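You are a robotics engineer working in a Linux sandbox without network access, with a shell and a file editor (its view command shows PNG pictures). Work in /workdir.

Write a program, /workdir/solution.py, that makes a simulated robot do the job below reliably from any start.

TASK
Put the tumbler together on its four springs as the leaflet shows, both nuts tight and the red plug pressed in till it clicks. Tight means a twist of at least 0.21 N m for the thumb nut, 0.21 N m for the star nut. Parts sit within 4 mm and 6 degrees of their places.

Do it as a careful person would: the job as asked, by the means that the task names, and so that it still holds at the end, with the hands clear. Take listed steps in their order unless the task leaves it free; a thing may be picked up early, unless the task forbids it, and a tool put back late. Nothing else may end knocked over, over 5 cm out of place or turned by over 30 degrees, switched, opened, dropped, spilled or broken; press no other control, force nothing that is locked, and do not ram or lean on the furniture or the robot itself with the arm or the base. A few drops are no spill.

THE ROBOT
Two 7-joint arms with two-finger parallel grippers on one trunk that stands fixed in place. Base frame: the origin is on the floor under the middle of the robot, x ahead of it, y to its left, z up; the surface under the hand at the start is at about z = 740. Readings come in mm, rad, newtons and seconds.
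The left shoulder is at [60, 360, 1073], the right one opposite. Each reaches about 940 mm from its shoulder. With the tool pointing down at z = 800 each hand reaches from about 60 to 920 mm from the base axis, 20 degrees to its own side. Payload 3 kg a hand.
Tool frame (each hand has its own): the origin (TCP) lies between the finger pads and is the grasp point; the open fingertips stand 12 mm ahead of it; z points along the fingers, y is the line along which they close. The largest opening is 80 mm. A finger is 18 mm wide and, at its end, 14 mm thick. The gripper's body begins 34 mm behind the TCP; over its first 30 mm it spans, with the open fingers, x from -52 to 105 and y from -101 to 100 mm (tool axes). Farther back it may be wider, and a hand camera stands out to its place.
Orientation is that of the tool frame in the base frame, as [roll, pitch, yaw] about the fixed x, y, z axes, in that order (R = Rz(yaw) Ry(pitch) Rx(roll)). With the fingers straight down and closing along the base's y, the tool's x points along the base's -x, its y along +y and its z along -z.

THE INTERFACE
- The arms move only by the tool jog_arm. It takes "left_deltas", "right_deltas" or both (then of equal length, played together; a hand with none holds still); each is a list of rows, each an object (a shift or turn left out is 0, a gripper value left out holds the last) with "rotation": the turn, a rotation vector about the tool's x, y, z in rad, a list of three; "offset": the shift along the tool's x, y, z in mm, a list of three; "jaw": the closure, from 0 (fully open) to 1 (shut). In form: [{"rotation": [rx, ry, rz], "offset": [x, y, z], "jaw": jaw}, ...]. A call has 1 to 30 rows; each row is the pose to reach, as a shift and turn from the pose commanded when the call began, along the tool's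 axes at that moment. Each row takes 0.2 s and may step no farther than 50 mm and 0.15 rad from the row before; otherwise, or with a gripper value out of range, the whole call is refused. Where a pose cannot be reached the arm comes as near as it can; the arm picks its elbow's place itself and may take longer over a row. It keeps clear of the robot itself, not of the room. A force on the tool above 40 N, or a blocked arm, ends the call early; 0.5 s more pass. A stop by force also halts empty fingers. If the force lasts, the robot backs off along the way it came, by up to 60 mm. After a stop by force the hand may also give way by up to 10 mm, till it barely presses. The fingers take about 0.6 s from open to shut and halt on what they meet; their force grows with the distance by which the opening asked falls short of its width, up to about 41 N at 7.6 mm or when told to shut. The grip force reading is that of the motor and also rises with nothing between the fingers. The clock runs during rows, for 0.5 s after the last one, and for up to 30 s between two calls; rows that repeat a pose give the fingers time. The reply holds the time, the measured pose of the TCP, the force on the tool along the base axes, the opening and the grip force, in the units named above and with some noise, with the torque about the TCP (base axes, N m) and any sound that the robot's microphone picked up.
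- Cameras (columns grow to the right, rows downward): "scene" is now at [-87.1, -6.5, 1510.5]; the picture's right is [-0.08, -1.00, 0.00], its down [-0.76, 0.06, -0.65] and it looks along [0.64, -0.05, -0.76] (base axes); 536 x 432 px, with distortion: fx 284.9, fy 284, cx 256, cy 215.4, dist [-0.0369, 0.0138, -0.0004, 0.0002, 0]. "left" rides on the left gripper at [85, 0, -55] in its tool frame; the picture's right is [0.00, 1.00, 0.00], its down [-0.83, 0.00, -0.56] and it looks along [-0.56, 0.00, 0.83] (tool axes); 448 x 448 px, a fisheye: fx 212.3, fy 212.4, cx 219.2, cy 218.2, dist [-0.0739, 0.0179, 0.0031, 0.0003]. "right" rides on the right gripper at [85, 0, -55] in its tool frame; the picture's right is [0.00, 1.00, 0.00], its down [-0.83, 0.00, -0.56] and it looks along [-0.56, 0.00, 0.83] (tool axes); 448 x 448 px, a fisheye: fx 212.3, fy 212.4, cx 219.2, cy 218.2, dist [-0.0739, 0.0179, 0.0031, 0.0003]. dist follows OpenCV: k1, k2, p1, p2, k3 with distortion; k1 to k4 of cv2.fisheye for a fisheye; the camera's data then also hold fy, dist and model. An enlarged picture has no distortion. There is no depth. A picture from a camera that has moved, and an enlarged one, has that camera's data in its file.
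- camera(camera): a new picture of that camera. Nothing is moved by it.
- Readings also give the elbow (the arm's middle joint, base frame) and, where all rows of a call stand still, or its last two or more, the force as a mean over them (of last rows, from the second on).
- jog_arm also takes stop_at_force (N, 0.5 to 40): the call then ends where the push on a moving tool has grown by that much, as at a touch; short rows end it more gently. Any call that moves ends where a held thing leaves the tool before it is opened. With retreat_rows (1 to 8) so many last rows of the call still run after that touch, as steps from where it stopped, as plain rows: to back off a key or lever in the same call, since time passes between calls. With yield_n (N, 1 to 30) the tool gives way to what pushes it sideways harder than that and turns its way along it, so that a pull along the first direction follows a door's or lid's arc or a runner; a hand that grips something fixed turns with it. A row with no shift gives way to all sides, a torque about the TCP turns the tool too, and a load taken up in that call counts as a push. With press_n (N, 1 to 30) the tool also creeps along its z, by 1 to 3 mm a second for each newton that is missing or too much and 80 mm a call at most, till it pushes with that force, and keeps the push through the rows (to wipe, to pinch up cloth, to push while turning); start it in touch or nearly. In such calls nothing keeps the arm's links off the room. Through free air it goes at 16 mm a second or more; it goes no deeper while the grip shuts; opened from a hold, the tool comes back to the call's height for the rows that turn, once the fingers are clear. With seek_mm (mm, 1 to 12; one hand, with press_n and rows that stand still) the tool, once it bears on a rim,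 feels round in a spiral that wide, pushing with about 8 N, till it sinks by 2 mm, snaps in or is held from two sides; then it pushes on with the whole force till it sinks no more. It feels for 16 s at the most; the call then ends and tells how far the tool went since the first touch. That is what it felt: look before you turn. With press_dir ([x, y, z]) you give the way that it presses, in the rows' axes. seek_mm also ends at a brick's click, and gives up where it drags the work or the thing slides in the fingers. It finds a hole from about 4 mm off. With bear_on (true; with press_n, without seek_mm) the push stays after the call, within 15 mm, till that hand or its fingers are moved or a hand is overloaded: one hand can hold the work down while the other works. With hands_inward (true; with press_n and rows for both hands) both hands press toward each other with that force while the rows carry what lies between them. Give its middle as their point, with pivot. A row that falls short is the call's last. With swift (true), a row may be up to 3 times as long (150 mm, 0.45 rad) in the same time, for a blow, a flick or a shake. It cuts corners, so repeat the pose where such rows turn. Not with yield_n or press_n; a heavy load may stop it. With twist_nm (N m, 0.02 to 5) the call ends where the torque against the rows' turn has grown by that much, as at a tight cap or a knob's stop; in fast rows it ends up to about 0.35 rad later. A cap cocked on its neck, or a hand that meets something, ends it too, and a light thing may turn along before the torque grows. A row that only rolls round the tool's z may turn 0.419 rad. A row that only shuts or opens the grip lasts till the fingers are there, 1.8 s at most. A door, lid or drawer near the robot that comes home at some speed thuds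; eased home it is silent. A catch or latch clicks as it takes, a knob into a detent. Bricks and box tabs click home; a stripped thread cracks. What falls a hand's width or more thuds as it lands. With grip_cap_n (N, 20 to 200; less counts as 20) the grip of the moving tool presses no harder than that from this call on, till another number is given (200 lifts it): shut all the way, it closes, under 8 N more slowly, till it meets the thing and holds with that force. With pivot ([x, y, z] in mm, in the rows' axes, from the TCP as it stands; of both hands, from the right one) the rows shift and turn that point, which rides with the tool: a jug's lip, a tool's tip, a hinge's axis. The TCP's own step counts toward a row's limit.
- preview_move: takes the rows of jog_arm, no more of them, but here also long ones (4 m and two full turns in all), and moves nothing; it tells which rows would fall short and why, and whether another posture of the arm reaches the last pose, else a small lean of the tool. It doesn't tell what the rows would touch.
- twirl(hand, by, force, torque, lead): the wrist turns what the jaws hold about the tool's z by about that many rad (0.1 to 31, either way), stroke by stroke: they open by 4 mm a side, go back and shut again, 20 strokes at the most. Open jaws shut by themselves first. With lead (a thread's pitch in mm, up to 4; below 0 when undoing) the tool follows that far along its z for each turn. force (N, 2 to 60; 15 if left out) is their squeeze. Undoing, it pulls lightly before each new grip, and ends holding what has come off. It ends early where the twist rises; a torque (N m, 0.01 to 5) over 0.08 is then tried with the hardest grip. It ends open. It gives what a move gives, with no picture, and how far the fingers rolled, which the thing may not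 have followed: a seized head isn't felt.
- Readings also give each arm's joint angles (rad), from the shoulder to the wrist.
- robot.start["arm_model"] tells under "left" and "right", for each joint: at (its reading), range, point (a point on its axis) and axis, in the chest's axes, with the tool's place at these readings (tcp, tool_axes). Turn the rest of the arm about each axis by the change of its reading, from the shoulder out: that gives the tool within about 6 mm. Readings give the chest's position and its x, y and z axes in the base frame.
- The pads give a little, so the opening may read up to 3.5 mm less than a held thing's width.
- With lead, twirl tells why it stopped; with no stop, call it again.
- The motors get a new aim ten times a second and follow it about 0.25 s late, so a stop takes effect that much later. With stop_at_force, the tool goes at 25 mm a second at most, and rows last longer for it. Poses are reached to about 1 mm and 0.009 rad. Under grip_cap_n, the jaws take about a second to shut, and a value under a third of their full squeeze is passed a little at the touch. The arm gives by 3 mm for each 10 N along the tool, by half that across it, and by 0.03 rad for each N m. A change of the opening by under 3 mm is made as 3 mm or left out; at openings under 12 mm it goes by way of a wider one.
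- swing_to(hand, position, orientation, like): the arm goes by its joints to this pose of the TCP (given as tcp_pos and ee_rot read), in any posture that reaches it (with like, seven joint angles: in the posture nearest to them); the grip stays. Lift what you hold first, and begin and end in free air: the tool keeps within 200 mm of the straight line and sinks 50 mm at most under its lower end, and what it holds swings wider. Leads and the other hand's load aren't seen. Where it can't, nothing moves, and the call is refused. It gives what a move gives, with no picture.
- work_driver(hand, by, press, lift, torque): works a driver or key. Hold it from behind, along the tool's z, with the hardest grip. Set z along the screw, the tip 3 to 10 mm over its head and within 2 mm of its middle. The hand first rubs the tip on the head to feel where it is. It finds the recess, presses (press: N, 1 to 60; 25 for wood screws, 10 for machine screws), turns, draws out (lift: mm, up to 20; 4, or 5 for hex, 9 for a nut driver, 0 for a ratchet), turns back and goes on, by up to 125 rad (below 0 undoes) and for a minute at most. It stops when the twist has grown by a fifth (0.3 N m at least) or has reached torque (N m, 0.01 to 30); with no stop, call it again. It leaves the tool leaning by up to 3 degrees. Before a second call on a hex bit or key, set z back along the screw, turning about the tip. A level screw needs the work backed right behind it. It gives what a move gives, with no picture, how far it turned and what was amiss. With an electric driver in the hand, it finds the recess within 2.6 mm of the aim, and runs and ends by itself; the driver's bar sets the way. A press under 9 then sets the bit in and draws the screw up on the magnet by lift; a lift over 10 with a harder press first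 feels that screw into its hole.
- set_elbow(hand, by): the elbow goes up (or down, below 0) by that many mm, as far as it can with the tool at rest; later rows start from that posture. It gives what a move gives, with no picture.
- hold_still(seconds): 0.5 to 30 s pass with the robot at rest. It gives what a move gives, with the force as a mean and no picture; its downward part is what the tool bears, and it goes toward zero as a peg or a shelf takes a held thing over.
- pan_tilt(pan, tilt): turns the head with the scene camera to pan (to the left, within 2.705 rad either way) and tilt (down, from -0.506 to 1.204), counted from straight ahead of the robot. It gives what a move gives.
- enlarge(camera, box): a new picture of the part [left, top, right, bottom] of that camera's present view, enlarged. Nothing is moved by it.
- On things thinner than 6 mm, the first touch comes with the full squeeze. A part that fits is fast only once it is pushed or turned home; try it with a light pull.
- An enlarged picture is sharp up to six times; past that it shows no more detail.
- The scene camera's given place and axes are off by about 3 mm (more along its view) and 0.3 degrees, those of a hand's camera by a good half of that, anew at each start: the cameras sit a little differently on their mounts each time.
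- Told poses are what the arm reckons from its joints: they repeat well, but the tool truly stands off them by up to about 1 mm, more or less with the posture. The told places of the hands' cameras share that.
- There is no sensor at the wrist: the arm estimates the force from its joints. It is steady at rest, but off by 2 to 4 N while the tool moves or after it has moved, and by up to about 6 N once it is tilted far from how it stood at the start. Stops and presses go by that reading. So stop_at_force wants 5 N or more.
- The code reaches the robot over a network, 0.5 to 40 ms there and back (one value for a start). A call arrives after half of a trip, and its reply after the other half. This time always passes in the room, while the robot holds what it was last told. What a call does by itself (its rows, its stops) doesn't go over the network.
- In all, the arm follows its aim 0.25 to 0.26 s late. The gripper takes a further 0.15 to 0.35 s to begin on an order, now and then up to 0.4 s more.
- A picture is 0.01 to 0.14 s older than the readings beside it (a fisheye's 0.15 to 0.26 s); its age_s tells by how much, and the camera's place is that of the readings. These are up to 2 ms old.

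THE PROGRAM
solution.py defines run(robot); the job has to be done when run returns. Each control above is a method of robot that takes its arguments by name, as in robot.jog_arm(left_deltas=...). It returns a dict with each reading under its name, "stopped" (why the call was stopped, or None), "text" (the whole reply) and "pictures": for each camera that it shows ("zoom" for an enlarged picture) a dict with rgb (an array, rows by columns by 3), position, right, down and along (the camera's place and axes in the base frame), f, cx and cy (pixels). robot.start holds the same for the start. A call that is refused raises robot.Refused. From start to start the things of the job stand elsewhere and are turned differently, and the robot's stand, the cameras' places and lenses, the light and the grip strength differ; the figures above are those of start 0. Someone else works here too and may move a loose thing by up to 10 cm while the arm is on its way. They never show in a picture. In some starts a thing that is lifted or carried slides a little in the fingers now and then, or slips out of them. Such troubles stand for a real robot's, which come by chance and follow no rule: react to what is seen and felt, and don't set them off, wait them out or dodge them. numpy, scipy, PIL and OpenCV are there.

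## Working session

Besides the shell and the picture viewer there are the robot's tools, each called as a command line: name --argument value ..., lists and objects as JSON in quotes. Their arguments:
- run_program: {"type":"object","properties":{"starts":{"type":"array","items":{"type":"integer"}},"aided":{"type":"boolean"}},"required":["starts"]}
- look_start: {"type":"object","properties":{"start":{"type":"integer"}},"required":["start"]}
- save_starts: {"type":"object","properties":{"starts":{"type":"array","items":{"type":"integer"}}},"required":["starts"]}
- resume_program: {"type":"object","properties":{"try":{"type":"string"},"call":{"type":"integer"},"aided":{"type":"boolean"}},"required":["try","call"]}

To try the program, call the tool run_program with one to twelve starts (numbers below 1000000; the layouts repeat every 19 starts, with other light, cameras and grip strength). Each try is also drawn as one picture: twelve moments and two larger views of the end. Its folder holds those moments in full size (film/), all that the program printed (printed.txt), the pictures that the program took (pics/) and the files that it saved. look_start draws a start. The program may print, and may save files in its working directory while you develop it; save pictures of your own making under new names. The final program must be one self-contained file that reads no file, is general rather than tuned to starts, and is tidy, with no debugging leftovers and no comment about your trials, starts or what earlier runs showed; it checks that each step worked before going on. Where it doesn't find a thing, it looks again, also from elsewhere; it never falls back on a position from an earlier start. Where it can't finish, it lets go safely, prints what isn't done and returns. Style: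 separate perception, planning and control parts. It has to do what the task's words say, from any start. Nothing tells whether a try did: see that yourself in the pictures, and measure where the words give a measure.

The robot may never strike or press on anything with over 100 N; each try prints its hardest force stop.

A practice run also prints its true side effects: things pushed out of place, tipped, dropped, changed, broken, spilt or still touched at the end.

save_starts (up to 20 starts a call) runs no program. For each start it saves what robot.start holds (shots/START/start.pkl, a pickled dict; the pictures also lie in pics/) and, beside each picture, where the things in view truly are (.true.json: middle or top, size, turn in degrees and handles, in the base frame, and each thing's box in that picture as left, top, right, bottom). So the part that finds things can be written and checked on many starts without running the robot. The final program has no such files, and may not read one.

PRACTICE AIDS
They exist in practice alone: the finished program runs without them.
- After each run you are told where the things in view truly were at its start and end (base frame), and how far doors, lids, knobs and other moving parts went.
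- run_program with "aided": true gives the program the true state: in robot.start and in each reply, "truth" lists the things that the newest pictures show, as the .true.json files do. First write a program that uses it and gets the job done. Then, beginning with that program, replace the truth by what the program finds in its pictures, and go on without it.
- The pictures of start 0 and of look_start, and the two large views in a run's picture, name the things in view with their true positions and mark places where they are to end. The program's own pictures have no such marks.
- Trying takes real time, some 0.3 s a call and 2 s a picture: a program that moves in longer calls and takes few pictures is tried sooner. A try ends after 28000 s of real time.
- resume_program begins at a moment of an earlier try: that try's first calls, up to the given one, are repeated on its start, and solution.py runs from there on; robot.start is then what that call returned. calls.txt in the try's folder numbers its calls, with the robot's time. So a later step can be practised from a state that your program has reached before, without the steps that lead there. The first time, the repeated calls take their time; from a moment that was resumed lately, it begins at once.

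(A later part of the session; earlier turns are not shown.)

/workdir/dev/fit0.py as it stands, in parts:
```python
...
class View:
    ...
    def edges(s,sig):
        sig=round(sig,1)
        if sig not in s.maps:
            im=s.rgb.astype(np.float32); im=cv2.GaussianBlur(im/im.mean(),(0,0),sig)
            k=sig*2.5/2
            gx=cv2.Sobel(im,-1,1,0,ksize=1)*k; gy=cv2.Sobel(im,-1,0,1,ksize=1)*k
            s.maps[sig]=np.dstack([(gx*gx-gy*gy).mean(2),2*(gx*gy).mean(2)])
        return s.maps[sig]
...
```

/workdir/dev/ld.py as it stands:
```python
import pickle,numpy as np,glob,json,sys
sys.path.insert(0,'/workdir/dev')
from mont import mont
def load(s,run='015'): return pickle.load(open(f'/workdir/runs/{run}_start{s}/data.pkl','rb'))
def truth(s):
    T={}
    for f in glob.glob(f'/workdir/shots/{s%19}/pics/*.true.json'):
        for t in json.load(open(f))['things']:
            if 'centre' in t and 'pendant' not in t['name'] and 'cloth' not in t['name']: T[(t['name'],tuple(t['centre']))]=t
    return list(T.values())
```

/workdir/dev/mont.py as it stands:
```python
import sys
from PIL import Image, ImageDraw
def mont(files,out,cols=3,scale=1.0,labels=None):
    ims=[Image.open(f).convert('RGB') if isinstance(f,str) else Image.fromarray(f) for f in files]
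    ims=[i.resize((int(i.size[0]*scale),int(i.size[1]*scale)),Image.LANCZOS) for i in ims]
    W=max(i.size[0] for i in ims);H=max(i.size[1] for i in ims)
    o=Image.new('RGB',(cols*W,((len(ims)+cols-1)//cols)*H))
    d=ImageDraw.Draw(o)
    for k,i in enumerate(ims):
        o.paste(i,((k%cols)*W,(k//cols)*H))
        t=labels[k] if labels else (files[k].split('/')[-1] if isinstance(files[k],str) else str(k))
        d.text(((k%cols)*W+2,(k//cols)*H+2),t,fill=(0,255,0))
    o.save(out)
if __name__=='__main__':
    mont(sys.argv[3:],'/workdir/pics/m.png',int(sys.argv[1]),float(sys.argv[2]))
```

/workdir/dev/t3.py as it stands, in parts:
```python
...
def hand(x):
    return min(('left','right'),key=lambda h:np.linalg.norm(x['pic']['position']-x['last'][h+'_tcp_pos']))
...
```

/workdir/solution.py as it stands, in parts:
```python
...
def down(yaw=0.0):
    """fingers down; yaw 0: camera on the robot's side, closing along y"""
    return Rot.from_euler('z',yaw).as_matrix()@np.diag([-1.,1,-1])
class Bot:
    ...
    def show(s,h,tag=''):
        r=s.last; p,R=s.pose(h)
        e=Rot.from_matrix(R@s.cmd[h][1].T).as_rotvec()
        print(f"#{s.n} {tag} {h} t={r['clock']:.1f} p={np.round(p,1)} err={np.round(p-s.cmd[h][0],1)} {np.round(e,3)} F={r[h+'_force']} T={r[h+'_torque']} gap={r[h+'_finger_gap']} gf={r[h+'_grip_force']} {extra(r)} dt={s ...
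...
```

View /workdir/pics/a.png

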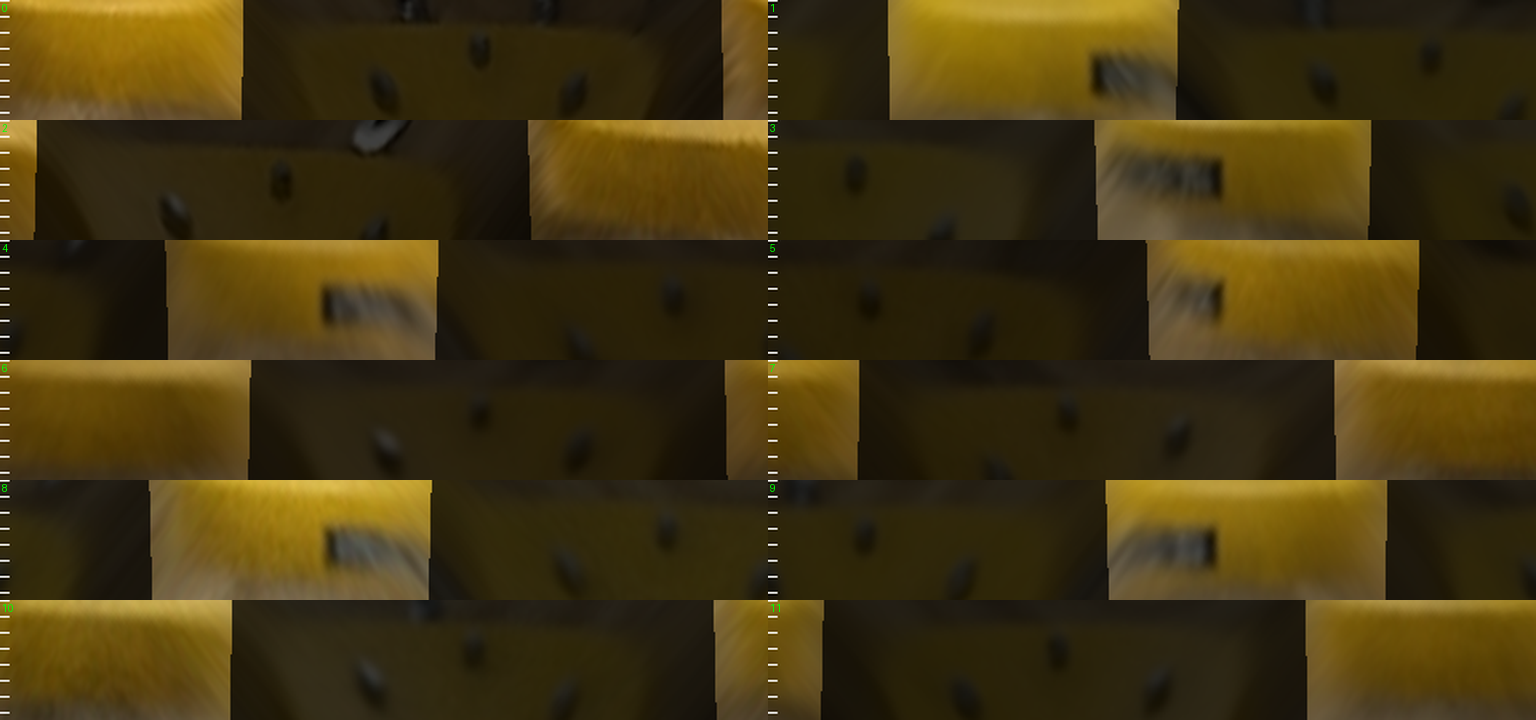

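View /workdir/pics/b.png

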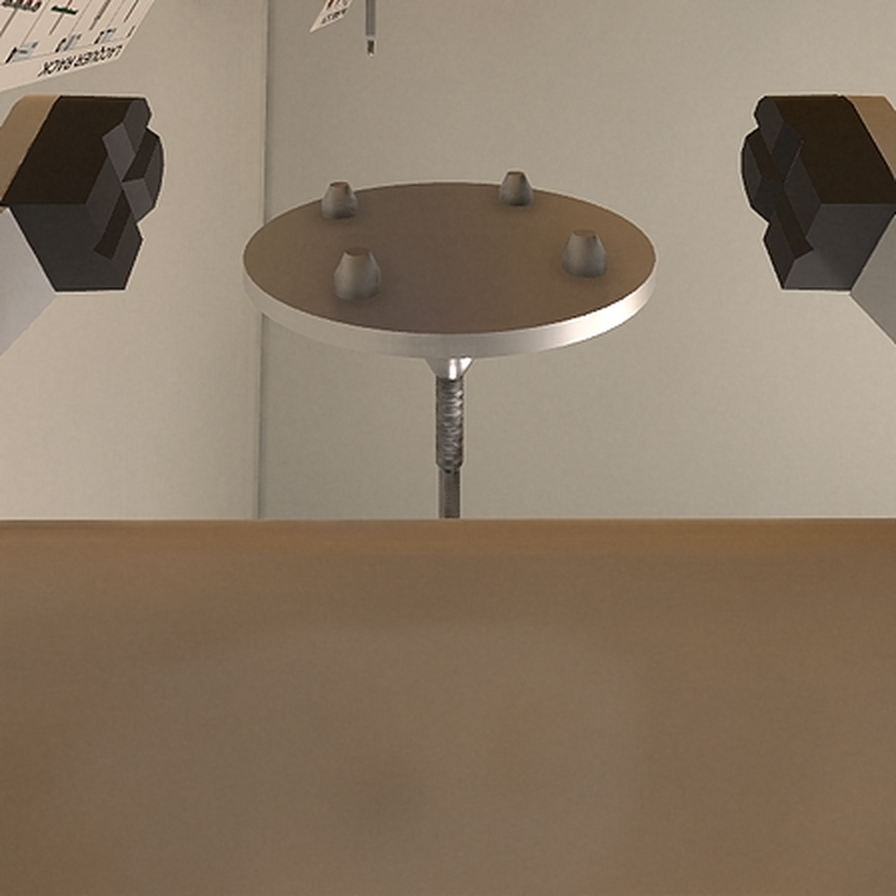

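```bash
cd /workdir; cat > src/a_head.py <<'E'
"""Puts the vibratory tumbler together, in the order that its leaflet shows.

The file has five parts: the parts list, perception, planning, control and the job itself.
Lengths are in mm, angles in rad. A pose is [x, y, z, roll, pitch, yaw]. A part's frame has its
origin in the middle of its foot. A hand's frame has its origin at the TCP, z toward the wrist,
y along the jaws' travel and x away from the camera: with no roll or pitch the fingers point down.
"""
import itertools
from dataclasses import dataclass

import cv2
import numpy as np
from scipy import ndimage, optimize
from scipy.spatial.transform import Rotation


class Failure(Exception):
    """A step that cannot be done."""


def pose_at(x=0.0, y=0.0, z=0.0, roll=0.0, pitch=0.0, yaw=0.0):
    return np.array([x, y, z, roll, pitch, yaw], float)


def axes_of(pose):
    return Rotation.from_euler("xyz", pose[..., 3:]).as_matrix()


def place(pose, points):
    """Points of the pose's own frame, in the frame that the pose is given in."""
    return np.asarray(points, float) @ axes_of(pose).T + pose[:3]


def compose(outer, inner):
    angles = Rotation.from_matrix(axes_of(outer) @ axes_of(inner)).as_euler("xyz")
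    angles[2] = nearest_angle(angles[2], outer[5] + inner[5])
    return np.r_[place(outer, inner[:3]), angles]


def invert(pose):
    axes = axes_of(pose).T
    return np.r_[-axes @ pose[:3], Rotation.from_matrix(axes).as_euler("xyz")]


def raised(pose, by):
    return pose + pose_at(z=by)


def at_height(pose, z):
    return raised(pose, z - pose[2])


def heading(angle):
    return np.array([np.cos(angle), np.sin(angle)])


def apart(a, b):
    """The level distance between two places."""
    return float(np.hypot(a[0] - b[0], a[1] - b[1]))


def nearest_angle(angle, to, period=2 * np.pi):
    return angle + period * np.round((to - angle) / period)


# ---------------------------------------------------------------------------------------------
# The parts list
# ---------------------------------------------------------------------------------------------
# An edge takes the camera's place in the part's frame and gives points and their tangents.

def ring(radius, z, at=(0, 0), count=40, lobes=0.0):
    """A level circle that is seen all round; lobes is the depth of a six-fold ripple."""
    angles = np.linspace(0, 2 * np.pi, count, endpoint=False)

    def curve(a):
        r = radius + lobes * np.cos(6 * a)
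        return np.c_[at[0] + r * np.cos(a), at[1] + r * np.sin(a), np.full(count, z)]

    traced = curve(angles), curve(angles + 0.01) - curve(angles - 0.01)
    return lambda eye: traced


def arc(radius, z, near=True, count=20):
    """The half of a level circle that faces the camera, or the other half."""
    def trace(eye):
        a = np.arctan2(eye[1], eye[0]) + np.linspace(-1.2, 1.2, count) + (0 if near else np.pi)
        return (np.c_[radius * np.cos(a), radius * np.sin(a), np.full(count, z)],
                np.c_[-np.sin(a), np.cos(a), np.zeros(count)])
    return trace


def flanks(low, high, at=(0, 0), count=8):
    """The two outlines of a round wall between the circles low and high, each (radius, z)."""
    def trace(eye):
        toward = np.arctan2(eye[1] - at[1], eye[0] - at[0])
        ends = np.array([[[*(at + radius * heading(toward + side)), z] for radius, z in (low, high)]
                         for side in (np.pi / 2, -np.pi / 2)])
        return (np.linspace(ends[:, 0], ends[:, 1], count).reshape(-1, 3),
                np.tile(ends[:, 1] - ends[:, 0], (count, 1)))
    return trace


@dataclass(frozen=True, eq=False)
class Part:
    name: str
    bulk: tuple            # (radius, top) of the cylinders that enclose it, the widest first
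    edges: tuple           # what a camera sees of it from above
    face: tuple            # (radius, z) of a circle on which its colour shows
    tint: tuple            # log red/green, green/blue and brightness there, less the table's
    seat: float            # its foot above the table in the finished tumbler
    grip_z: float = 0.0    # the TCP above its foot
    grip_width: float = 0.0
    grip_aside: float = 0.0
    squeeze: float = 200.0
    period: float = 0.0    # the turn after which it looks the same; 0 if it is round

    @property
    def radius(self):
        return self.bulk[0][0]

    @property
    def height(self):
        return self.bulk[-1][1]


PEGS = [42 * heading(np.pi / 4 + k * np.pi / 2) for k in range(4)]
PEG_TOP = 73.0
FILLER = (40.0, 0.0)
ROD_TOP = 112.0

BASE = Part("base", ((70, 60), (48, PEG_TOP)),
            (ring(67.5, 58.5, count=60), *(ring(3.5, PEG_TOP, at, 16) for at in PEGS)),
            face=(58, 60), tint=(0.08, 1.0, 0.4), seat=0, period=np.pi / 2)
SPRING = Part("spring", ((9.5, 30.5),),
              (ring(9.3, 30), ring(6.9, 30), flanks((9.4, 2), (9.4, 29)), arc(9.4, 1)),
              face=(5, 20), tint=(-0.17, -0.3, -0.1), seat=60, grip_z=29, grip_width=19, squeeze=20)
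PLATE = Part("plate", ((58, 14), (8, 45), (4, ROD_TOP)),
             (ring(58.1, 14.2, count=80), flanks((3, 75), (3, 110))),
             face=(40, 14), tint=(-0.2, -0.36, 0.35), seat=80.5, grip_z=100, grip_width=6)
BOWL = Part("bowl", ((68.5, 60),),
            (ring(68.2, 59.8, count=60), ring(64.6, 59.8, count=60), ring(16.2, 34.8), ring(8.7, 34.8)),
            face=(40, 20), tint=(-0.9, -1.1, -0.7), seat=95, grip_z=63, grip_width=4.5, grip_aside=66.4)
CLAMP_WASHER = Part("clamp washer", ((16, 9),), (ring(4.6, 8.5), ring(16.1, 6)),
                    face=(10, 8), tint=(-0.2, -0.36, 0.4), seat=130, grip_z=14.5, grip_width=30, squeeze=20)
THUMB_NUT = Part("thumb nut", ((15, 14),), (ring(4.4, 13.8), ring(14.6, 13.4), arc(15, 4)),
                 face=(9, 14), tint=(0.05, 0.76, 0.07), seat=139, grip_z=18, grip_width=30, squeeze=20)
LID = Part("lid", ((71, 10), (13, 23.5)),
           (ring(71, 9.5, count=60), ring(12.8, 22.5), ring(3.4, 23.4, count=20), ring(8.7, 9.5, FILLER)),
           face=(58, 9), tint=(-0.2, -0.36, 0.45), seat=149.8, grip_z=22.5, grip_width=25.5, period=2 * np.pi)
RUBBER_WASHER = Part("rubber washer", ((12, 8),), (ring(3.6, 8.3), ring(12, 7.7), arc(12, 0.5)),
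                     face=(8, 8), tint=(0.63, -0.07, -0.6), seat=172.5, grip_z=13.7, grip_width=22, squeeze=20)
STAR_NUT = Part("star nut", ((16, 19),), (ring(15, 18.5, count=72, lobes=1.0),),
                face=(9, 19), tint=(-0.21, -0.39, -0.85), seat=181, grip_z=20, grip_width=31, squeeze=20,
                period=np.pi / 3)
PLUG = Part("plug", ((12.5, 18),), (ring(12.2, 17.7), flanks((12.5, 7), (12.5, 17)), arc(12.5, 6)),
            face=(6, 18), tint=(1.0, -0.28, -0.8), seat=153, grip_z=20, grip_width=24)
KIT = (BASE, SPRING, SPRING, SPRING, SPRING, PLATE, BOWL, CLAMP_WASHER, THUMB_NUT, LID, RUBBER_WASHER,
       STAR_NUT, PLUG)

PEG_EDGES = (ring(3.5, PEG_TOP, count=24),)
ROD_EDGES = (ring(2.2, ROD_TOP, count=24), ring(3, ROD_TOP - 1, count=24))
FILLER_EDGES = (ring(8.7, 9.5),)
PLATE_UNDERSIDE = (ring(58.1, 9, count=60),
                   *(edge for at in PEGS for edge in (flanks((6, 9), (6, 5), at, 4), flanks((6, 5), (3.3, 0), at, 5),
                                                      ring(3.3, 0, at, 8))))
LABEL_Z, LABEL_TURN = 25.0, -np.pi / 2   # the label's middle on the base's wall, seen from the filler's side


@dataclass(eq=False)
class Thing:
    """A part and where it is."""
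    part: Part
    pose: np.ndarray


E
cat > src/b_perception.py <<'E'
# ---------------------------------------------------------------------------------------------
# Perception
# ---------------------------------------------------------------------------------------------

CELL = 2.0
GRID = np.stack(np.meshgrid(np.arange(220, 1060, CELL), np.arange(-660, 660, CELL), indexing="ij"), -1)
TALLEST = 270.0


def cells_of(points):
    index = np.round((points[..., :2] - GRID[0, 0]) / CELL).astype(int)
    return tuple(np.clip(index[..., k], 0, GRID.shape[k] - 1) for k in (0, 1))


def distances_from(centre):
    return np.hypot(GRID[..., 0] - centre[0], GRID[..., 1] - centre[1])


def sample(image, pixels, order=1):
    return ndimage.map_coordinates(image, [pixels[..., 1], pixels[..., 0]], order=order)


@dataclass
class Mount:
    """Where a camera sits in its hand's frame. The rows of axes are right, down and along."""
    origin: np.ndarray
    axes: np.ndarray

    def adjusted(self, change):
        return Mount(self.origin + change[:3], self.axes @ Rotation.from_rotvec(change[3:]).as_matrix().T)


class View:
    """A picture, with the pose of the hand whose camera took it."""

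    def __init__(self, picture, hand, mount):
        self.picture, self.hand, self.mount = picture, hand, mount
        self.origin = place(hand, mount.origin)
        self.axes = mount.axes @ axes_of(hand).T
        self._gradients = {}
        self._tints = None

    def project(self, points):
        lens = self.picture
        x, y, z = np.moveaxis((np.asarray(points, float) - self.origin) @ self.axes.T, -1, 0)
        if lens.get("model") == "fisheye":
            off_axis = np.hypot(x, y) + 1e-9
            angle = np.arctan2(off_axis, z)
            gain = angle * np.polyval([*lens["dist"][::-1], 1], angle ** 2) / off_axis
        else:
            gain = 1 / np.maximum(z, 1e-3)
        return np.stack([lens["f"] * gain * x + lens["cx"], lens.get("fy", lens["f"]) * gain * y + lens["cy"]], -1)

    def scale(self, point):
        """Pixels per mm at this point."""
        return float(np.linalg.norm(self.project(point + self.axes[0]) - self.project(point)))

    def slant(self, point):
        """The angle between the vertical and the line of sight to this point."""
        return float(np.arctan2(apart(self.origin, point), self.origin[2] - point[2]))

    @property
    def tints(self):
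        """Log red/green, green/blue and green: a change of light only shifts these."""
        if self._tints is None:
            logs = np.log(cv2.GaussianBlur(self.picture["rgb"].astype(np.float32), (0, 0), 0.7) + 4)
            self._tints = np.dstack([logs[..., 0] - logs[..., 1], logs[..., 1] - logs[..., 2], logs[..., 1]])
        return self._tints

    def tints_at(self, points):
        """The tints of those of the points that lie in the picture."""
        pixels = np.round(self.project(points)).astype(int).reshape(-1, 2)
        pixels = pixels[((pixels >= 0) & (pixels < self.tints.shape[1::-1])).all(1)]
        return self.tints[pixels[:, 1], pixels[:, 0]]

    def support(self, points, tangents, blur):
        """How plainly, from 0 to 1, the picture has an edge along the tangent at each point."""
        blur = round(max(blur, 0.8), 1)
        if blur not in self._gradients:
            image = self.picture["rgb"].astype(np.float32)
            image = cv2.GaussianBlur(image / image.mean(), (0, 0), blur) * 1.25 * blur
            gx, gy = cv2.Sobel(image, -1, 1, 0, ksize=1), cv2.Sobel(image, -1, 0, 1, ksize=1)
            self._gradients[blur] = (gx * gx - gy * gy).mean(2), 2 * (gx * gy).mean(2)
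        pixels = self.project(points)
        tx, ty = np.moveaxis(self.project(points + 0.01 * tangents) - pixels, -1, 0)
        straight, diagonal = (sample(image, pixels) for image in self._gradients[blur])
        energy = (straight * (ty * ty - tx * tx) - 2 * diagonal * tx * ty) / (tx * tx + ty * ty + 1e-18)
        contrast = np.sqrt(np.maximum(energy, 0))
        return contrast / (contrast + 0.12)


def trace(edges, pose, eye):
    """The points and tangents of a part's edges at this pose, as they show from the eye."""
    axes = axes_of(pose)
    traced = [edge((eye - pose[:3]) @ axes) for edge in edges]
    points, tangents = (np.vstack(arrays) @ axes.T for arrays in zip(*traced))
    return points + pose[:3], tangents


def best_on_grid(views, edges, centre, offsets, blur):
    """The pose, among the centre plus all combinations of offsets, that the views support best."""
    shifts = np.array(list(itertools.product(*offsets[:3])))
    best = centre, -1.0
    for turn in itertools.product(*offsets[3:]):
        pose = centre + np.r_[0, 0, 0, turn]
        scores = np.zeros(len(shifts))
        for view in views:
            points, tangents = trace(edges, pose, view.origin)
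            scores += view.support(points + shifts[:, None], tangents, blur * view.scale(centre[:3])).mean(1)
        if scores.max() / len(views) > best[1]:
            best = pose + np.r_[shifts[scores.argmax()], 0, 0, 0], float(scores.max() / len(views))
    return best


def fit(views, edges, guess, span, coarse=0.8, fine=0.25):
    """Searches within span of the guess for the pose at which the edges show. Gives pose and score.

    coarse and fine are the blur, in mm, of the first search and of the last refinement.
    """
    lever = np.linalg.norm(trace(edges, pose_at(), np.array([1.0, 0, 1]))[0], axis=1).mean()
    unit = np.r_[np.ones(3), np.full(3, 1 / lever)]
    counts = np.ceil(span / (1.2 * coarse * unit)).astype(int)
    pose, score = best_on_grid(views, edges, guess,
                               [np.linspace(-s, s, 2 * n + 1) for s, n in zip(span, counts)], coarse)
    for blur, step in ((coarse, coarse / 2), (2 * fine, fine), (fine, fine / 2), (fine, fine / 6)):
        offsets = [np.array([0, -step, step]) * u if s else [0.0] for s, u in zip(span, unit)]
        for _ in range(8):
            previous = pose
            pose, score = best_on_grid(views, edges, pose, offsets, min(blur, coarse))
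            if np.allclose(pose, previous):
                break
    return pose, score


def locate(views, part, guess, reach, coarse=0.8):
    """Finds an upright part at the guess's height. A part that is not round may have any turn."""
    if part.radius > 40:
        guess = fit(views, part.edges[:1], guess, pose_at(reach, reach), max(coarse, reach / 15))[0]
        reach = 3.0
    return fit(views, part.edges, guess, pose_at(reach, reach, yaw=part.period / 2), coarse)


def circle(centre, radius, count=32):
    return ring(radius, 0, count=count)(None)[0] + centre[:3]


def tint_error(view, part, pose, table_tint):
    """How far the colour at this pose is from the part's; up to about 1 for the part itself."""
    seen = view.tints_at(circle(raised(pose, part.face[1]), part.face[0]))
    if len(seen) < 8:
        return np.inf
    return float(np.linalg.norm((np.median(seen, 0) - table_tint - part.tint) / TINT_SPREAD))


TINT_SPREAD = np.array([0.25, 0.45, 0.8])


def table_tint(view, table):
    """The table's colour: the commonest one in front of the robot."""
    spots = GRID[60:280:3, 180:480:3].reshape(-1, 2)
    seen = view.tints_at(np.c_[spots, np.full(len(spots), table)])
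    tint = np.median(seen, 0)
    return np.median(seen[np.abs(seen - tint)[:, :2].max(1) < 0.15], 0)


def bare_table(view, tint):
    """The pixels that show nothing but the table."""
    hue = tint[:2] / np.linalg.norm(tint[:2])
    strength = view.tints[..., :2] @ hue / np.linalg.norm(tint[:2])
    stray = view.tints[..., :2] @ [hue[1], -hue[0]]
    mask = (strength > 0.55) & (strength < 1.6) & (np.abs(stray) < 0.11) & (view.tints[..., 2] > tint[2] - 1.1)
    labels, _ = ndimage.label(ndimage.binary_erosion(mask))
    return (np.bincount(labels.ravel()) > 600)[labels] & (labels > 0)


def carve(views, tints, table):
    """The height above the table up to which each cell may be taken: no view sees the table through it."""
    masks = [bare_table(view, tint).astype(np.uint8) for view, tint in zip(views, tints)]
    heights = np.zeros(GRID.shape[:2], np.float32)
    taken = np.ones(GRID.shape[:2], bool)
    for z in np.arange(5, TALLEST, 10):
        points = np.c_[GRID[taken], np.full(taken.sum(), table + z)]
        taken[taken] = ~np.any([sample(mask, view.project(points), 0) for view, mask in zip(views, masks)], 0)
        heights[taken] = z + 10
    # No view shows what lies before a leaflet's face, but it leans back from its foot.
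    rows = np.arange(len(heights))[:, None]
    depth = CELL * (rows - np.maximum.accumulate(np.where(heights > 0, 0, rows), 0))
    ahead = CELL * (np.minimum.accumulate(np.where(heights > 0, len(heights), rows)[::-1], 0)[::-1] - rows)
    return np.where(depth + ahead > 170, np.minimum(heights, 25 + 1.9 * depth), heights).astype(np.float32)


def footprints(heights):
    """The middle and the radius of every round spot that stands on the table."""
    inside = ndimage.distance_transform_edt(ndimage.binary_fill_holes(heights > 0) & ~wide_gaps(heights)) * CELL
    smooth = ndimage.gaussian_filter(inside, 1.0)
    peaks = (smooth == ndimage.maximum_filter(smooth, 11)) & (inside > 5) & (inside < 95)
    return list(zip(GRID[peaks], inside[peaks]))


def wide_gaps(heights):
    labels, _ = ndimage.label(heights == 0)
    return (np.bincount(labels.ravel()) > 150)[labels] & (labels > 0)


def mismatch(views, tints, part, centre, radius, table):
    """How badly a footprint suits a part, and the part's pose there."""
    pose = pose_at(*centre, table)
    size_error = (radius - part.radius - 2) / (4 + 0.1 * part.radius)
    if abs(size_error) > 2.5:
        return np.inf, pose
    order = np.argsort([view.slant(pose) for view in views])[:3]
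    colour_error = np.median([tint_error(views[k], part, pose, tints[k]) for k in order])
    if colour_error > 2.5:
        return np.inf, pose
    pose, score = locate([views[k] for k in order], part, pose, 4 + 0.1 * part.radius, coarse=1.5)
    colour_error = np.median([tint_error(views[k], part, pose, tints[k]) for k in order])
    return colour_error + 0.3 * abs(size_error) + 4 * (0.6 - score), pose


def identify(views, tints, spots, wanted, table, refuted):
    """Shares the footprints out among the wanted parts; a part that suits none is left out."""
    suits = {}
    for part in set(wanted):
        suits[part] = [(np.inf, None) if any(t.part is part and apart(t.pose, centre) < 12 for t in refuted)
                       else mismatch(views, tints, part, centre, radius, table) for centre, radius in spots]
    costs = np.array([[min(cost, WORST_MISMATCH) for cost, _ in suits[part]] for part in wanted])
    return [Thing(wanted[k], suits[wanted[k]][spot][1]) for k, spot in zip(*optimize.linear_sum_assignment(costs))
            if costs[k, spot] < WORST_MISMATCH]


WORST_MISMATCH = 3.0


def erase(heights, thing):
    """Takes a known part's own trace out of the carved heights."""
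    distance = distances_from(thing.pose)
    labels, _ = ndimage.label(heights > 0)
    own = np.isin(labels, labels[distance < thing.part.radius]) & (labels > 0)
    alone = own.any() and distance[own].max() < thing.part.radius + 35
    heights[own if alone else distance < thing.part.radius + 8] = 0


def filler_side(views, tints, base):
    """The base's yaw, counted toward the side on which the lid's filler hole belongs.

    The pegs leave four choices, and the label on the wall tells them apart.
    """
    yellowness = []
    for yaw in base[5] + np.arange(4) * np.pi / 2:
        seen = []
        for view, tint in zip(views, tints):
            for angle in yaw + LABEL_TURN + np.linspace(-0.4, 0.4, 9):
                point = np.r_[base[:2] + BASE.radius * heading(angle), base[2] + LABEL_Z]
                sight = (view.origin - point) / np.linalg.norm(view.origin - point)
                if sight[:2] @ heading(angle) > 0.15:
                    seen += [colour[1] - tint[1] for colour in view.tints_at(point)]
        yellowness.append(np.percentile(seen, 75) if seen else 0.1)
    return nearest_angle(base[5] + np.argmin(yellowness) * np.pi / 2, 0.0)


def calibrate(views, base):
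    """The camera's true mount and the base's pose, from views of the pegs at several turns of the hand."""
    sightings = []
    for view in views:
        near = fit([view], BASE.edges[1:], base, pose_at(8, 8, yaw=0.06))[0]
        near = fit([view], BASE.edges[1:], near, pose_at(2, 2, 4, yaw=0.01))[0]
        for at in PEGS:
            peg, score = fit([view], PEG_EDGES, compose(near, pose_at(*at)), pose_at(0.8, 0.8), 0.5)
            if score > 0.3:
                sightings.append((view, at, view.project(raised(peg, PEG_TOP)[:3]), view.scale(peg[:3])))
    if len(sightings) < 2 * len(views):
        return None

    def solved(change):
        return views[0].mount.adjusted(change[:6]), base + pose_at(*change[6:8], yaw=change[8])

    def errors(change):
        mount, pose = solved(change)
        misses = [(View(view.picture, view.hand, mount).project(place(pose, [*at, PEG_TOP])) - pixel) / scale
                  for view, at, pixel, scale in sightings]
        return np.r_[np.ravel(misses) / 0.2, change[:3] / 3, change[3:6] / 0.004]

    return solved(optimize.least_squares(errors, np.zeros(9), loss="soft_l1", x_scale="jac").x)


E
cat > dev/build.py <<'E'
import glob,sys
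src=''.join(open(f).read() for f in sorted(glob.glob('/workdir/src/*.py')))
open('/workdir/dev/sol.py','w').write(src)
if len(sys.argv)>1:
    extra='' if sys.argv[1]=='final' else ''.join('\n\n'+open(f'/workdir/dev/{n}.py').read() for n in sys.argv[1:])
    open('/workdir/solution.py','w').write(src.rstrip('\n')+'\n'+extra)
E
python dev/build.py
cat > dev/old.py <<'E'
from ld import *
from sol import *
import time
np.set_printoptions(precision=2,suppress=True,linewidth=200)
FL=np.diag([-1.,1,-1])
def side(x): return min(('left','right'),key=lambda h:np.linalg.norm(x['pic']['position']-x['last'][h+'_tcp_pos']))
def hpose(x):
    h=side(x); return np.r_[x['last'][h+'_tcp_pos'],Rotation.from_matrix(Rotation.from_euler('xyz',x['last'][h+'_ee_rot']).as_matrix()@FL).as_euler('xyz')]
def mount0(x):
    p=hpose(x); A=axes_of(p); c=x['pic']; return Mount((c['position']-p[:3])@A,np.array([c['right'],c['down'],c['along']])@A)
NAMES={'tumbler base':BASE,'coil spring':SPRING,'shaker plate':PLATE,'tumbler bowl':BOWL,'clamp washer':CLAMP_WASHER,'thumb nut':THUMB_NUT,'tumbler lid':LID,'rubber washer':RUBBER_WASHER,'star nut':STAR_NUT,'filler plug':PLUG}
def overlay(view,edges,pose,size=None):
    im=view.picture['rgb']; k=1 if size is None else size/im.shape[0]
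    im=cv2.resize(im,None,fx=k,fy=k,interpolation=cv2.INTER_AREA if k<1 else cv2.INTER_CUBIC).copy()
    for u in (view.project(trace(edges,pose,view.origin)[0])+.5)*k-.5: cv2.circle(im,(int(u[0]*8),int(u[1]*8)),6,(0,255,0),-1,cv2.LINE_AA,3)
    return im
E
cat > /tmp/t.py <<'E'
import sys; sys.path.insert(0,'dev')
from old import *
M={}
for s in (1,7,9,10,15):
    D=load(s); B=[t for t in truth(s) if t['name']=='tumbler base'][0]
    for h in('left','right'):
        m=mount0([x for x in D if x['tag']=='A' and side(x)==h][0])
        X=[x for x in D if x['tag']=='cal' and side(x)==h]
        print('  ',[np.degrees(Rotation.from_matrix(mount0(x).axes.T@m.axes).as_rotvec()) for x in X])
        t=time.time(); mm,b=calibrate([View(x['pic'],hpose(x),m) for x in X],pose_at(*B['centre'][:2],740,yaw=np.radians(B['yaw']))+[1,-2,0,0,0,.02]); M[s,h]=mm
        print(s,h,m.origin,mm.origin,np.degrees(Rotation.from_matrix(mm.axes.T@m.axes).as_rotvec()),b[:2]-B['centre'][:2],np.degrees(b[5])-B['yaw'],round(time.time()-t,1))
pickle.dump(M,open('/tmp/M.pkl','wb'))
E
python /tmp/t.py
```

```text
   [array([-0.01,  0.08,  0.06]), array([ 0.03,  0.01, -0.04]), array([ 0.04,  0.08, -0.02]), array([-0.09,  0.02,  0.  ])]
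1 left [-84.91   0.15  55.33] [-86.02   1.18  55.44] [-0.06  0.08  0.01] [-0.06  0.82] 0.20452801257051245 0.4
   [array([ 0.03, -0.04,  0.03]), array([-0.01, -0.05, -0.01]), array([-0.01, -0.07,  0.  ]), array([-0.01,  0.01, -0.07])]
1 right [-85.8    0.27  54.8 ] [-84.94   0.82  56.79] [0.12 0.07 0.  ] [-0.2   0.46] 0.37056837944766574 0.4
   [array([-0.02,  0.1 , -0.01]), array([ 0.04,  0.06, -0.02]), array([0.06, 0.15, 0.01]), array([-0.04,  0.14,  0.06])]
7 left [-85.3    0.17  55.2 ] [-85.07   0.12  55.01] [ 0.08  0.07 -0.  ] [ 0.05 -0.03] -0.5747000395465562 0.4
   [array([0.07, 0.08, 0.06]), array([-0.01,  0.12,  0.  ]), array([-0.01,  0.12, -0.06]), array([ 0.  ,  0.19, -0.03])]
7 right [-84.5   -0.62  54.5 ] [-87.2    0.36  56.64] [ 0.05  0.03 -0.01] [0.07 0.42] -0.5822994572352229 0.4
   [array([ 0.07, -0.08,  0.  ]), array([-0.04, -0.05, -0.02]), array([-0.11, -0.22,  0.01]), array([ 0.11, -0.19, -0.02])]
9 left [-84.9   -0.18  55.1 ] [-84.14   1.42  54.42] [-0.    0.04  0.  ] [0.05 0.26] -0.217250261439645 0.4
   [array([-0.06, -0.04, -0.04]), array([ 0.01,  0.1 , -0.12]), array([ 0.12, -0.02, -0.08]), array([ 0.02, -0.2 , -0.01])]
9 right [-85.7    0.53  54.6 ] [-86.22   0.28  54.85] [-0.13 -0.08  0.01] [0.1  0.22] -0.01590650572921959 0.3
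   [array([-0.12,  0.02, -0.05]), array([-0.03, -0.13, -0.04]), array([ 0.08, -0.01,  0.01]), array([ 0.03,  0.12, -0.04])]
10 left [-84.49  -0.06  55.27] [-81.97  -0.79  51.69] [-0.01 -0.01  0.01] [ 0.01 -0.53] -0.01663302864153593 0.4
   [array([ 0.12, -0.01, -0.01]), array([-0.04,  0.03, -0.05]), array([-0.04,  0.16, -0.02]), array([ 0.05,  0.25, -0.03])]
10 right [-86.1    0.19  54.7 ] [-86.47  -0.64  55.64] [ 0.12 -0.02  0.01] [ 0.31 -0.1 ] 0.17666436948650244 0.4
   [array([-0.01,  0.07,  0.07]), array([-0.01,  0.01,  0.02]), array([ 0.22, -0.05, -0.  ]), array([0.23, 0.14, 0.07])]
15 left [-84.59  -0.15  55.17] [-84.52   1.2   55.03] [ 0.16 -0.03  0.04] [0.92 0.79] 0.5349477587654405 0.3
   [array([0.16, 0.03, 0.03]), array([-0.01,  0.04, -0.05]), array([0.03, 0.17, 0.  ]), array([0.22, 0.14, 0.01])]
15 right [-85.6    0.82  54.7 ] [-85.21  -1.09  54.11] [ 0.1   0.06 -0.03] [0.3  0.52] 0.17680656222692903 0.4
```

```bash
cd /workdir; cat > /tmp/t.py <<'E'
import sys; sys.path.insert(0,'dev')
from old import *
import sol
M=pickle.load(open('/tmp/M.pkl','rb')); out=[]
for s in (1,7,9,10,15):
    D=load(s); T=truth(s)
    V=[View(x['pic'],hpose(x),M[s,side(x)]) for x in D if x['tag'] in('A','B')]
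    t=time.time(); tn=[table_tint(v,740) for v in V]; H=carve(V,tn,740); spots=footprints(H); t1=time.time()
    th=identify(V,tn,spots,KIT,740,[]); print(s,len(spots),len(th),round(t1-t,1),round(time.time()-t1,1))
    for x in th:
        c=min([t for t in T if NAMES.get(t['name']) is x.part],key=lambda t:apart(t['centre'],x.pose))
        sp=min(spots,key=lambda p:apart(p[0],x.pose))
        ms=sorted([(round(mismatch(V,tn,p,*sp,740)[0],2),p.name) for p in set(KIT)])[:2]
        o=sorted([round(mismatch(V,tn,x.part,*q,740)[0],2) for q in spots if min(apart(t['centre'],q[0]) for t in T)>10])[:1]
        order=np.argsort([v.slant(x.pose) for v in V])[:3]
        tt=np.median([np.median(V[k].tints_at(circle(raised(x.pose,x.part.face[1]),x.part.face[0])),0)-tn[k] for k in order],0)
        print('  ',x.part.name.ljust(14),x.pose[:2]-c['centre'][:2],'r%.1f'%sp[1],ms,o,tt)
        if x.part is BASE: print('      yaw',np.degrees(filler_side(V,tn,x.pose)),c['yaw'])
    for x in th: erase(H,x)
    im=cv2.applyColorMap((H*.9).astype(np.uint8),cv2.COLORMAP_TURBO)[...,::-1].copy(); im[H==0]=200
    for c,r in spots: i,j=cells_of(c); cv2.circle(im,(int(j),int(i)),int(r/2),(255,0,255),1)
    out.append(im[::-1,::-1])
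mont(out,'pics/m.png',3,1)
E
python /tmp/t.py | sed 's/np.float64//g'
```

```text
1 55 13 0.4 5.5
   base           [-0.57  0.93] r61.6 [((0.97), 'base'), (inf, 'bowl')] [inf] [0.03 0.75 0.28]
      yaw 5.149770308253569 5.0
   spring         [0.61 0.43] r8.0 [((0.57), 'spring'), ((2.06), 'clamp washer')] [(1.61)] [-0.17 -0.3  -0.27]
   spring         [-0.23  0.43] r8.2 [((0.67), 'spring'), ((2.47), 'star nut')] [(1.61)] [-0.17 -0.31 -0.35]
   spring         [1.83 1.65] r6.0 [((0.86), 'spring'), ((2.34), 'clamp washer')] [(1.61)] [-0.16 -0.32 -0.08]
   spring         [-0.71  0.67] r6.0 [((1.27), 'spring'), ((2.5), 'star nut')] [(1.61)] [-0.16 -0.31 -0.45]
   plate          [ 0.53 -0.22] r54.9 [((-0.13), 'plate'), ((2.47), 'lid')] [(2.3)] [-0.2  -0.35  0.27]
   bowl           [-0.24  0.87] r64.3 [((1.22), 'bowl'), ((2.82), 'plate')] [inf] [-0.53 -0.86 -0.65]
   clamp washer   [-0.52 -0.67] r15.6 [((-0.32), 'clamp washer'), ((1.45), 'spring')] [(2.64)] [-0.19 -0.35  0.31]
   thumb nut      [-0.33  0.5 ] r15.2 [((0.25), 'thumb nut'), ((3.06), 'spring')] [(1.68)] [ 0.06  0.6  -0.13]
   lid            [-0.62  0.79] r72.1 [((-0.38), 'lid'), ((1.4), 'plate')] [(2.91)] [-0.19 -0.34  0.47]
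   rubber washer  [-1.19  0.44] r14.1 [((1.39), 'rubber washer'), ((3.46), 'clamp washer')] [(3.76)] [ 0.42 -0.04 -0.59]
   star nut       [-1.9   2.05] r11.3 [((0.7), 'star nut'), ((1.8), 'spring')] [(2.45)] [-0.18 -0.34 -0.77]
   plug           [-0.33  1.46] r14.4 [((0.46), 'plug'), ((1.32), 'rubber washer')] [inf] [ 0.85 -0.29 -0.6 ]
7 59 13 0.4 6.3
   base           [-0.58 -0.14] r66.0 [((0.89), 'base'), (inf, 'bowl')] [inf] [0.03 0.81 0.24]
      yaw -101.67693398196175 -101.0
   spring         [ 0.13 -0.61] r8.5 [((0.74), 'spring'), ((2.08), 'clamp washer')] [(1.55)] [-0.17 -0.31 -0.16]
   spring         [2.67 0.44] r8.2 [((0.86), 'spring'), ((2.26), 'clamp washer')] [(1.55)] [-0.17 -0.3  -0.22]
   spring         [-1.    1.32] r8.2 [((1.0), 'spring'), ((2.23), 'clamp washer')] [(1.55)] [-0.17 -0.3  -0.33]
   spring         [ 0.7  -2.34] r5.7 [((1.18), 'spring'), ((2.66), 'star nut')] [(1.55)] [-0.14 -0.29 -0.21]
   plate          [ 0.94 -0.23] r56.6 [((-0.27), 'plate'), ((2.35), 'lid')] [(2.3)] [-0.21 -0.35  0.24]
   bowl           [0.1  1.02] r65.5 [((1.51), 'bowl'), ((3.73), 'plate')] [(4.11)] [-0.49 -0.93 -0.85]
   clamp washer   [-0.73  1.  ] r17.0 [((-0.06), 'clamp washer'), ((1.55), 'spring')] [(2.8)] [-0.19 -0.35  0.25]
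   thumb nut      [-0.21  0.25] r14.0 [((0.67), 'thumb nut'), ((3.34), 'spring')] [(1.91)] [ 0.04  0.59 -0.16]
   lid            [-0.42  0.29] r72.1 [((-0.33), 'lid'), ((1.58), 'plate')] [(2.73)] [-0.2  -0.35  0.52]
   rubber washer  [0.4  0.29] r13.4 [((0.93), 'rubber washer'), ((2.56), 'spring')] [(3.97)] [ 0.45 -0.02 -0.45]
   star nut       [ 0.12 -0.2 ] r10.0 [((1.23), 'star nut'), ((1.96), 'spring')] [(2.38)] [-0.09 -0.21 -0.81]
   plug           [0.38 0.67] r15.2 [((0.85), 'plug'), ((1.49), 'rubber washer')] [inf] [ 0.79 -0.2  -0.65]
9 72 13 0.4 7.3
   base           [-0.98 -0.18] r66.8 [((0.88), 'base'), (inf, 'bowl')] [inf] [0.03 0.79 0.27]
      yaw -90.13764273433016 -90.0
   spring         [-0.52  0.42] r10.0 [((0.85), 'spring'), ((2.47), 'star nut')] [(1.89)] [-0.17 -0.31 -0.22]
   spring         [ 0.62 -0.82] r8.2 [((0.9), 'spring'), ((2.31), 'clamp washer')] [(1.89)] [-0.17 -0.33 -0.19]
   spring         [-0.99  1.47] r10.0 [((0.94), 'spring'), ((2.34), 'clamp washer')] [(1.89)] [-0.14 -0.26 -0.24]
   spring         [2.96 1.18] r8.0 [((1.07), 'spring'), ((2.39), 'clamp washer')] [(1.89)] [-0.15 -0.27 -0.18]
   plate          [ 0.71 -0.39] r56.6 [((-0.06), 'plate'), ((2.26), 'lid')] [(2.44)] [-0.2  -0.35  0.28]
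   bowl           [0.19 0.36] r67.1 [((1.37), 'bowl'), ((3.47), 'plate')] [inf] [-0.49 -0.9  -0.71]
   clamp washer   [-0.87 -0.54] r16.5 [((-0.08), 'clamp washer'), ((1.93), 'spring')] [(2.79)] [-0.18 -0.32  0.18]
   thumb nut      [-0.17  0.62] r14.6 [((0.71), 'thumb nut'), ((2.65), 'clamp washer')] [(1.99)] [ 0.05  0.52 -0.06]
   lid            [-1.12  0.58] r73.4 [((-0.3), 'lid'), ((1.63), 'plate')] [(2.73)] [-0.19 -0.34  0.52]
   rubber washer  [-0.56  0.1 ] r14.1 [((1.16), 'rubber washer'), ((2.94), 'spring')] [(3.42)] [ 0.45 -0.04 -0.64]
   star nut       [-1.54  3.35] r11.7 [((1.03), 'star nut'), ((1.94), 'spring')] [(2.76)] [-0.16 -0.29 -0.91]
   plug           [-0.92  0.58] r14.6 [((0.96), 'plug'), ((1.33), 'rubber washer')] [inf] [ 0.77 -0.11 -0.66]
10 99 13 0.4 4.0
   base           [0.42 0.07] r67.7 [((0.96), 'base'), (inf, 'bowl')] [(3.99)] [0.03 0.7  0.26]
      yaw -89.61460034387561 -90.0
   spring         [ 0.95 -1.93] r8.2 [((0.87), 'spring'), ((2.55), 'star nut')] [(1.82)] [-0.17 -0.33 -0.05]
   spring         [0.2  0.27] r5.7 [((0.88), 'spring'), ((2.6), 'star nut')] [(1.82)] [-0.17 -0.34 -0.09]
   spring         [0.71 1.18] r8.0 [((1.24), 'spring'), ((2.46), 'clamp washer')] [(1.82)] [-0.16 -0.27 -0.5 ]
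   spring         [-1.39  0.2 ] r5.7 [((1.26), 'spring'), ((2.45), 'clamp washer')] [(1.82)] [-0.14 -0.26 -0.43]
   plate          [-1.05 -0.18] r54.9 [((-0.28), 'plate'), ((2.31), 'lid')] [(2.38)] [-0.21 -0.35  0.23]
   bowl           [ 1.01 -0.51] r65.1 [((1.02), 'bowl'), ((3.48), 'plate')] [inf] [-0.58 -0.98 -0.55]
   clamp washer   [ 1.13 -0.06] r15.2 [((-0.01), 'clamp washer'), ((1.24), 'spring')] [(2.82)] [-0.18 -0.3   0.14]
   thumb nut      [-0.79 -0.5 ] r15.6 [((0.51), 'thumb nut'), ((3.48), 'spring')] [(1.63)] [ 0.05  0.62 -0.17]
   lid            [-0.33 -1.  ] r71.6 [((-0.5), 'lid'), ((1.5), 'plate')] [(3.32)] [-0.2  -0.34  0.49]
   rubber washer  [-1.03 -0.25] r14.4 [((0.67), 'rubber washer'), ((3.07), 'plug')] [(3.32)] [ 0.5  -0.06 -0.52]
   star nut       [-0.48 -1.17] r10.0 [((0.86), 'star nut'), ((1.94), 'spring')] [(2.27)] [-0.16 -0.31 -0.84]
   plug           [0.79 0.04] r14.1 [((0.65), 'plug'), ((1.63), 'rubber washer')] [inf] [ 0.81 -0.21 -0.71]
15 63 13 0.4 6.4
   base           [ 1.87 -0.08] r66.8 [((0.73), 'base'), (inf, 'bowl')] [(4.27)] [0.03 0.83 0.28]
      yaw -86.77771098344496 -87.0
   spring         [3.01 1.8 ] r7.2 [((0.7), 'spring'), ((2.49), 'clamp washer')] [(1.9)] [-0.18 -0.3  -0.04]
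   spring         [2.3  0.17] r8.0 [((0.72), 'spring'), ((2.11), 'clamp washer')] [(1.9)] [-0.17 -0.3  -0.23]
   spring         [ 2.59 -0.58] r8.9 [((0.78), 'spring'), ((2.26), 'clamp washer')] [(1.9)] [-0.18 -0.31 -0.08]
   spring         [1.39 1.44] r6.3 [((1.18), 'spring'), ((2.68), 'clamp washer')] [(1.9)] [-0.16 -0.31 -0.52]
   plate          [1.33 0.12] r55.2 [((-0.19), 'plate'), ((2.14), 'lid')] [(2.38)] [-0.2  -0.34  0.31]
   bowl           [ 0.98 -0.93] r65.5 [((1.43), 'bowl'), ((3.24), 'plate')] [inf] [-0.47 -0.88 -0.59]
   clamp washer   [2.18 0.08] r14.0 [((0.62), 'clamp washer'), ((1.51), 'spring')] [(2.7)] [-0.15 -0.28  0.09]
   thumb nut      [2.25 1.5 ] r14.1 [((0.76), 'thumb nut'), ((2.5), 'clamp washer')] [(1.6)] [ 0.05  0.58 -0.08]
   lid            [ 0.62 -0.04] r70.7 [((-0.28), 'lid'), ((1.7), 'plate')] [(2.58)] [-0.2  -0.33  0.51]
   rubber washer  [ 0.21 -2.25] r13.4 [((0.54), 'rubber washer'), ((3.12), 'thumb nut')] [(3.79)] [ 0.53 -0.07 -0.58]
   star nut       [1.52 1.95] r11.3 [((1.19), 'star nut'), ((1.91), 'spring')] [(2.62)] [-0.07 -0.17 -0.7 ]
   plug           [0.96 0.17] r14.1 [((0.05), 'plug'), ((1.73), 'rubber washer')] [inf] [ 0.94 -0.21 -0.77]
```

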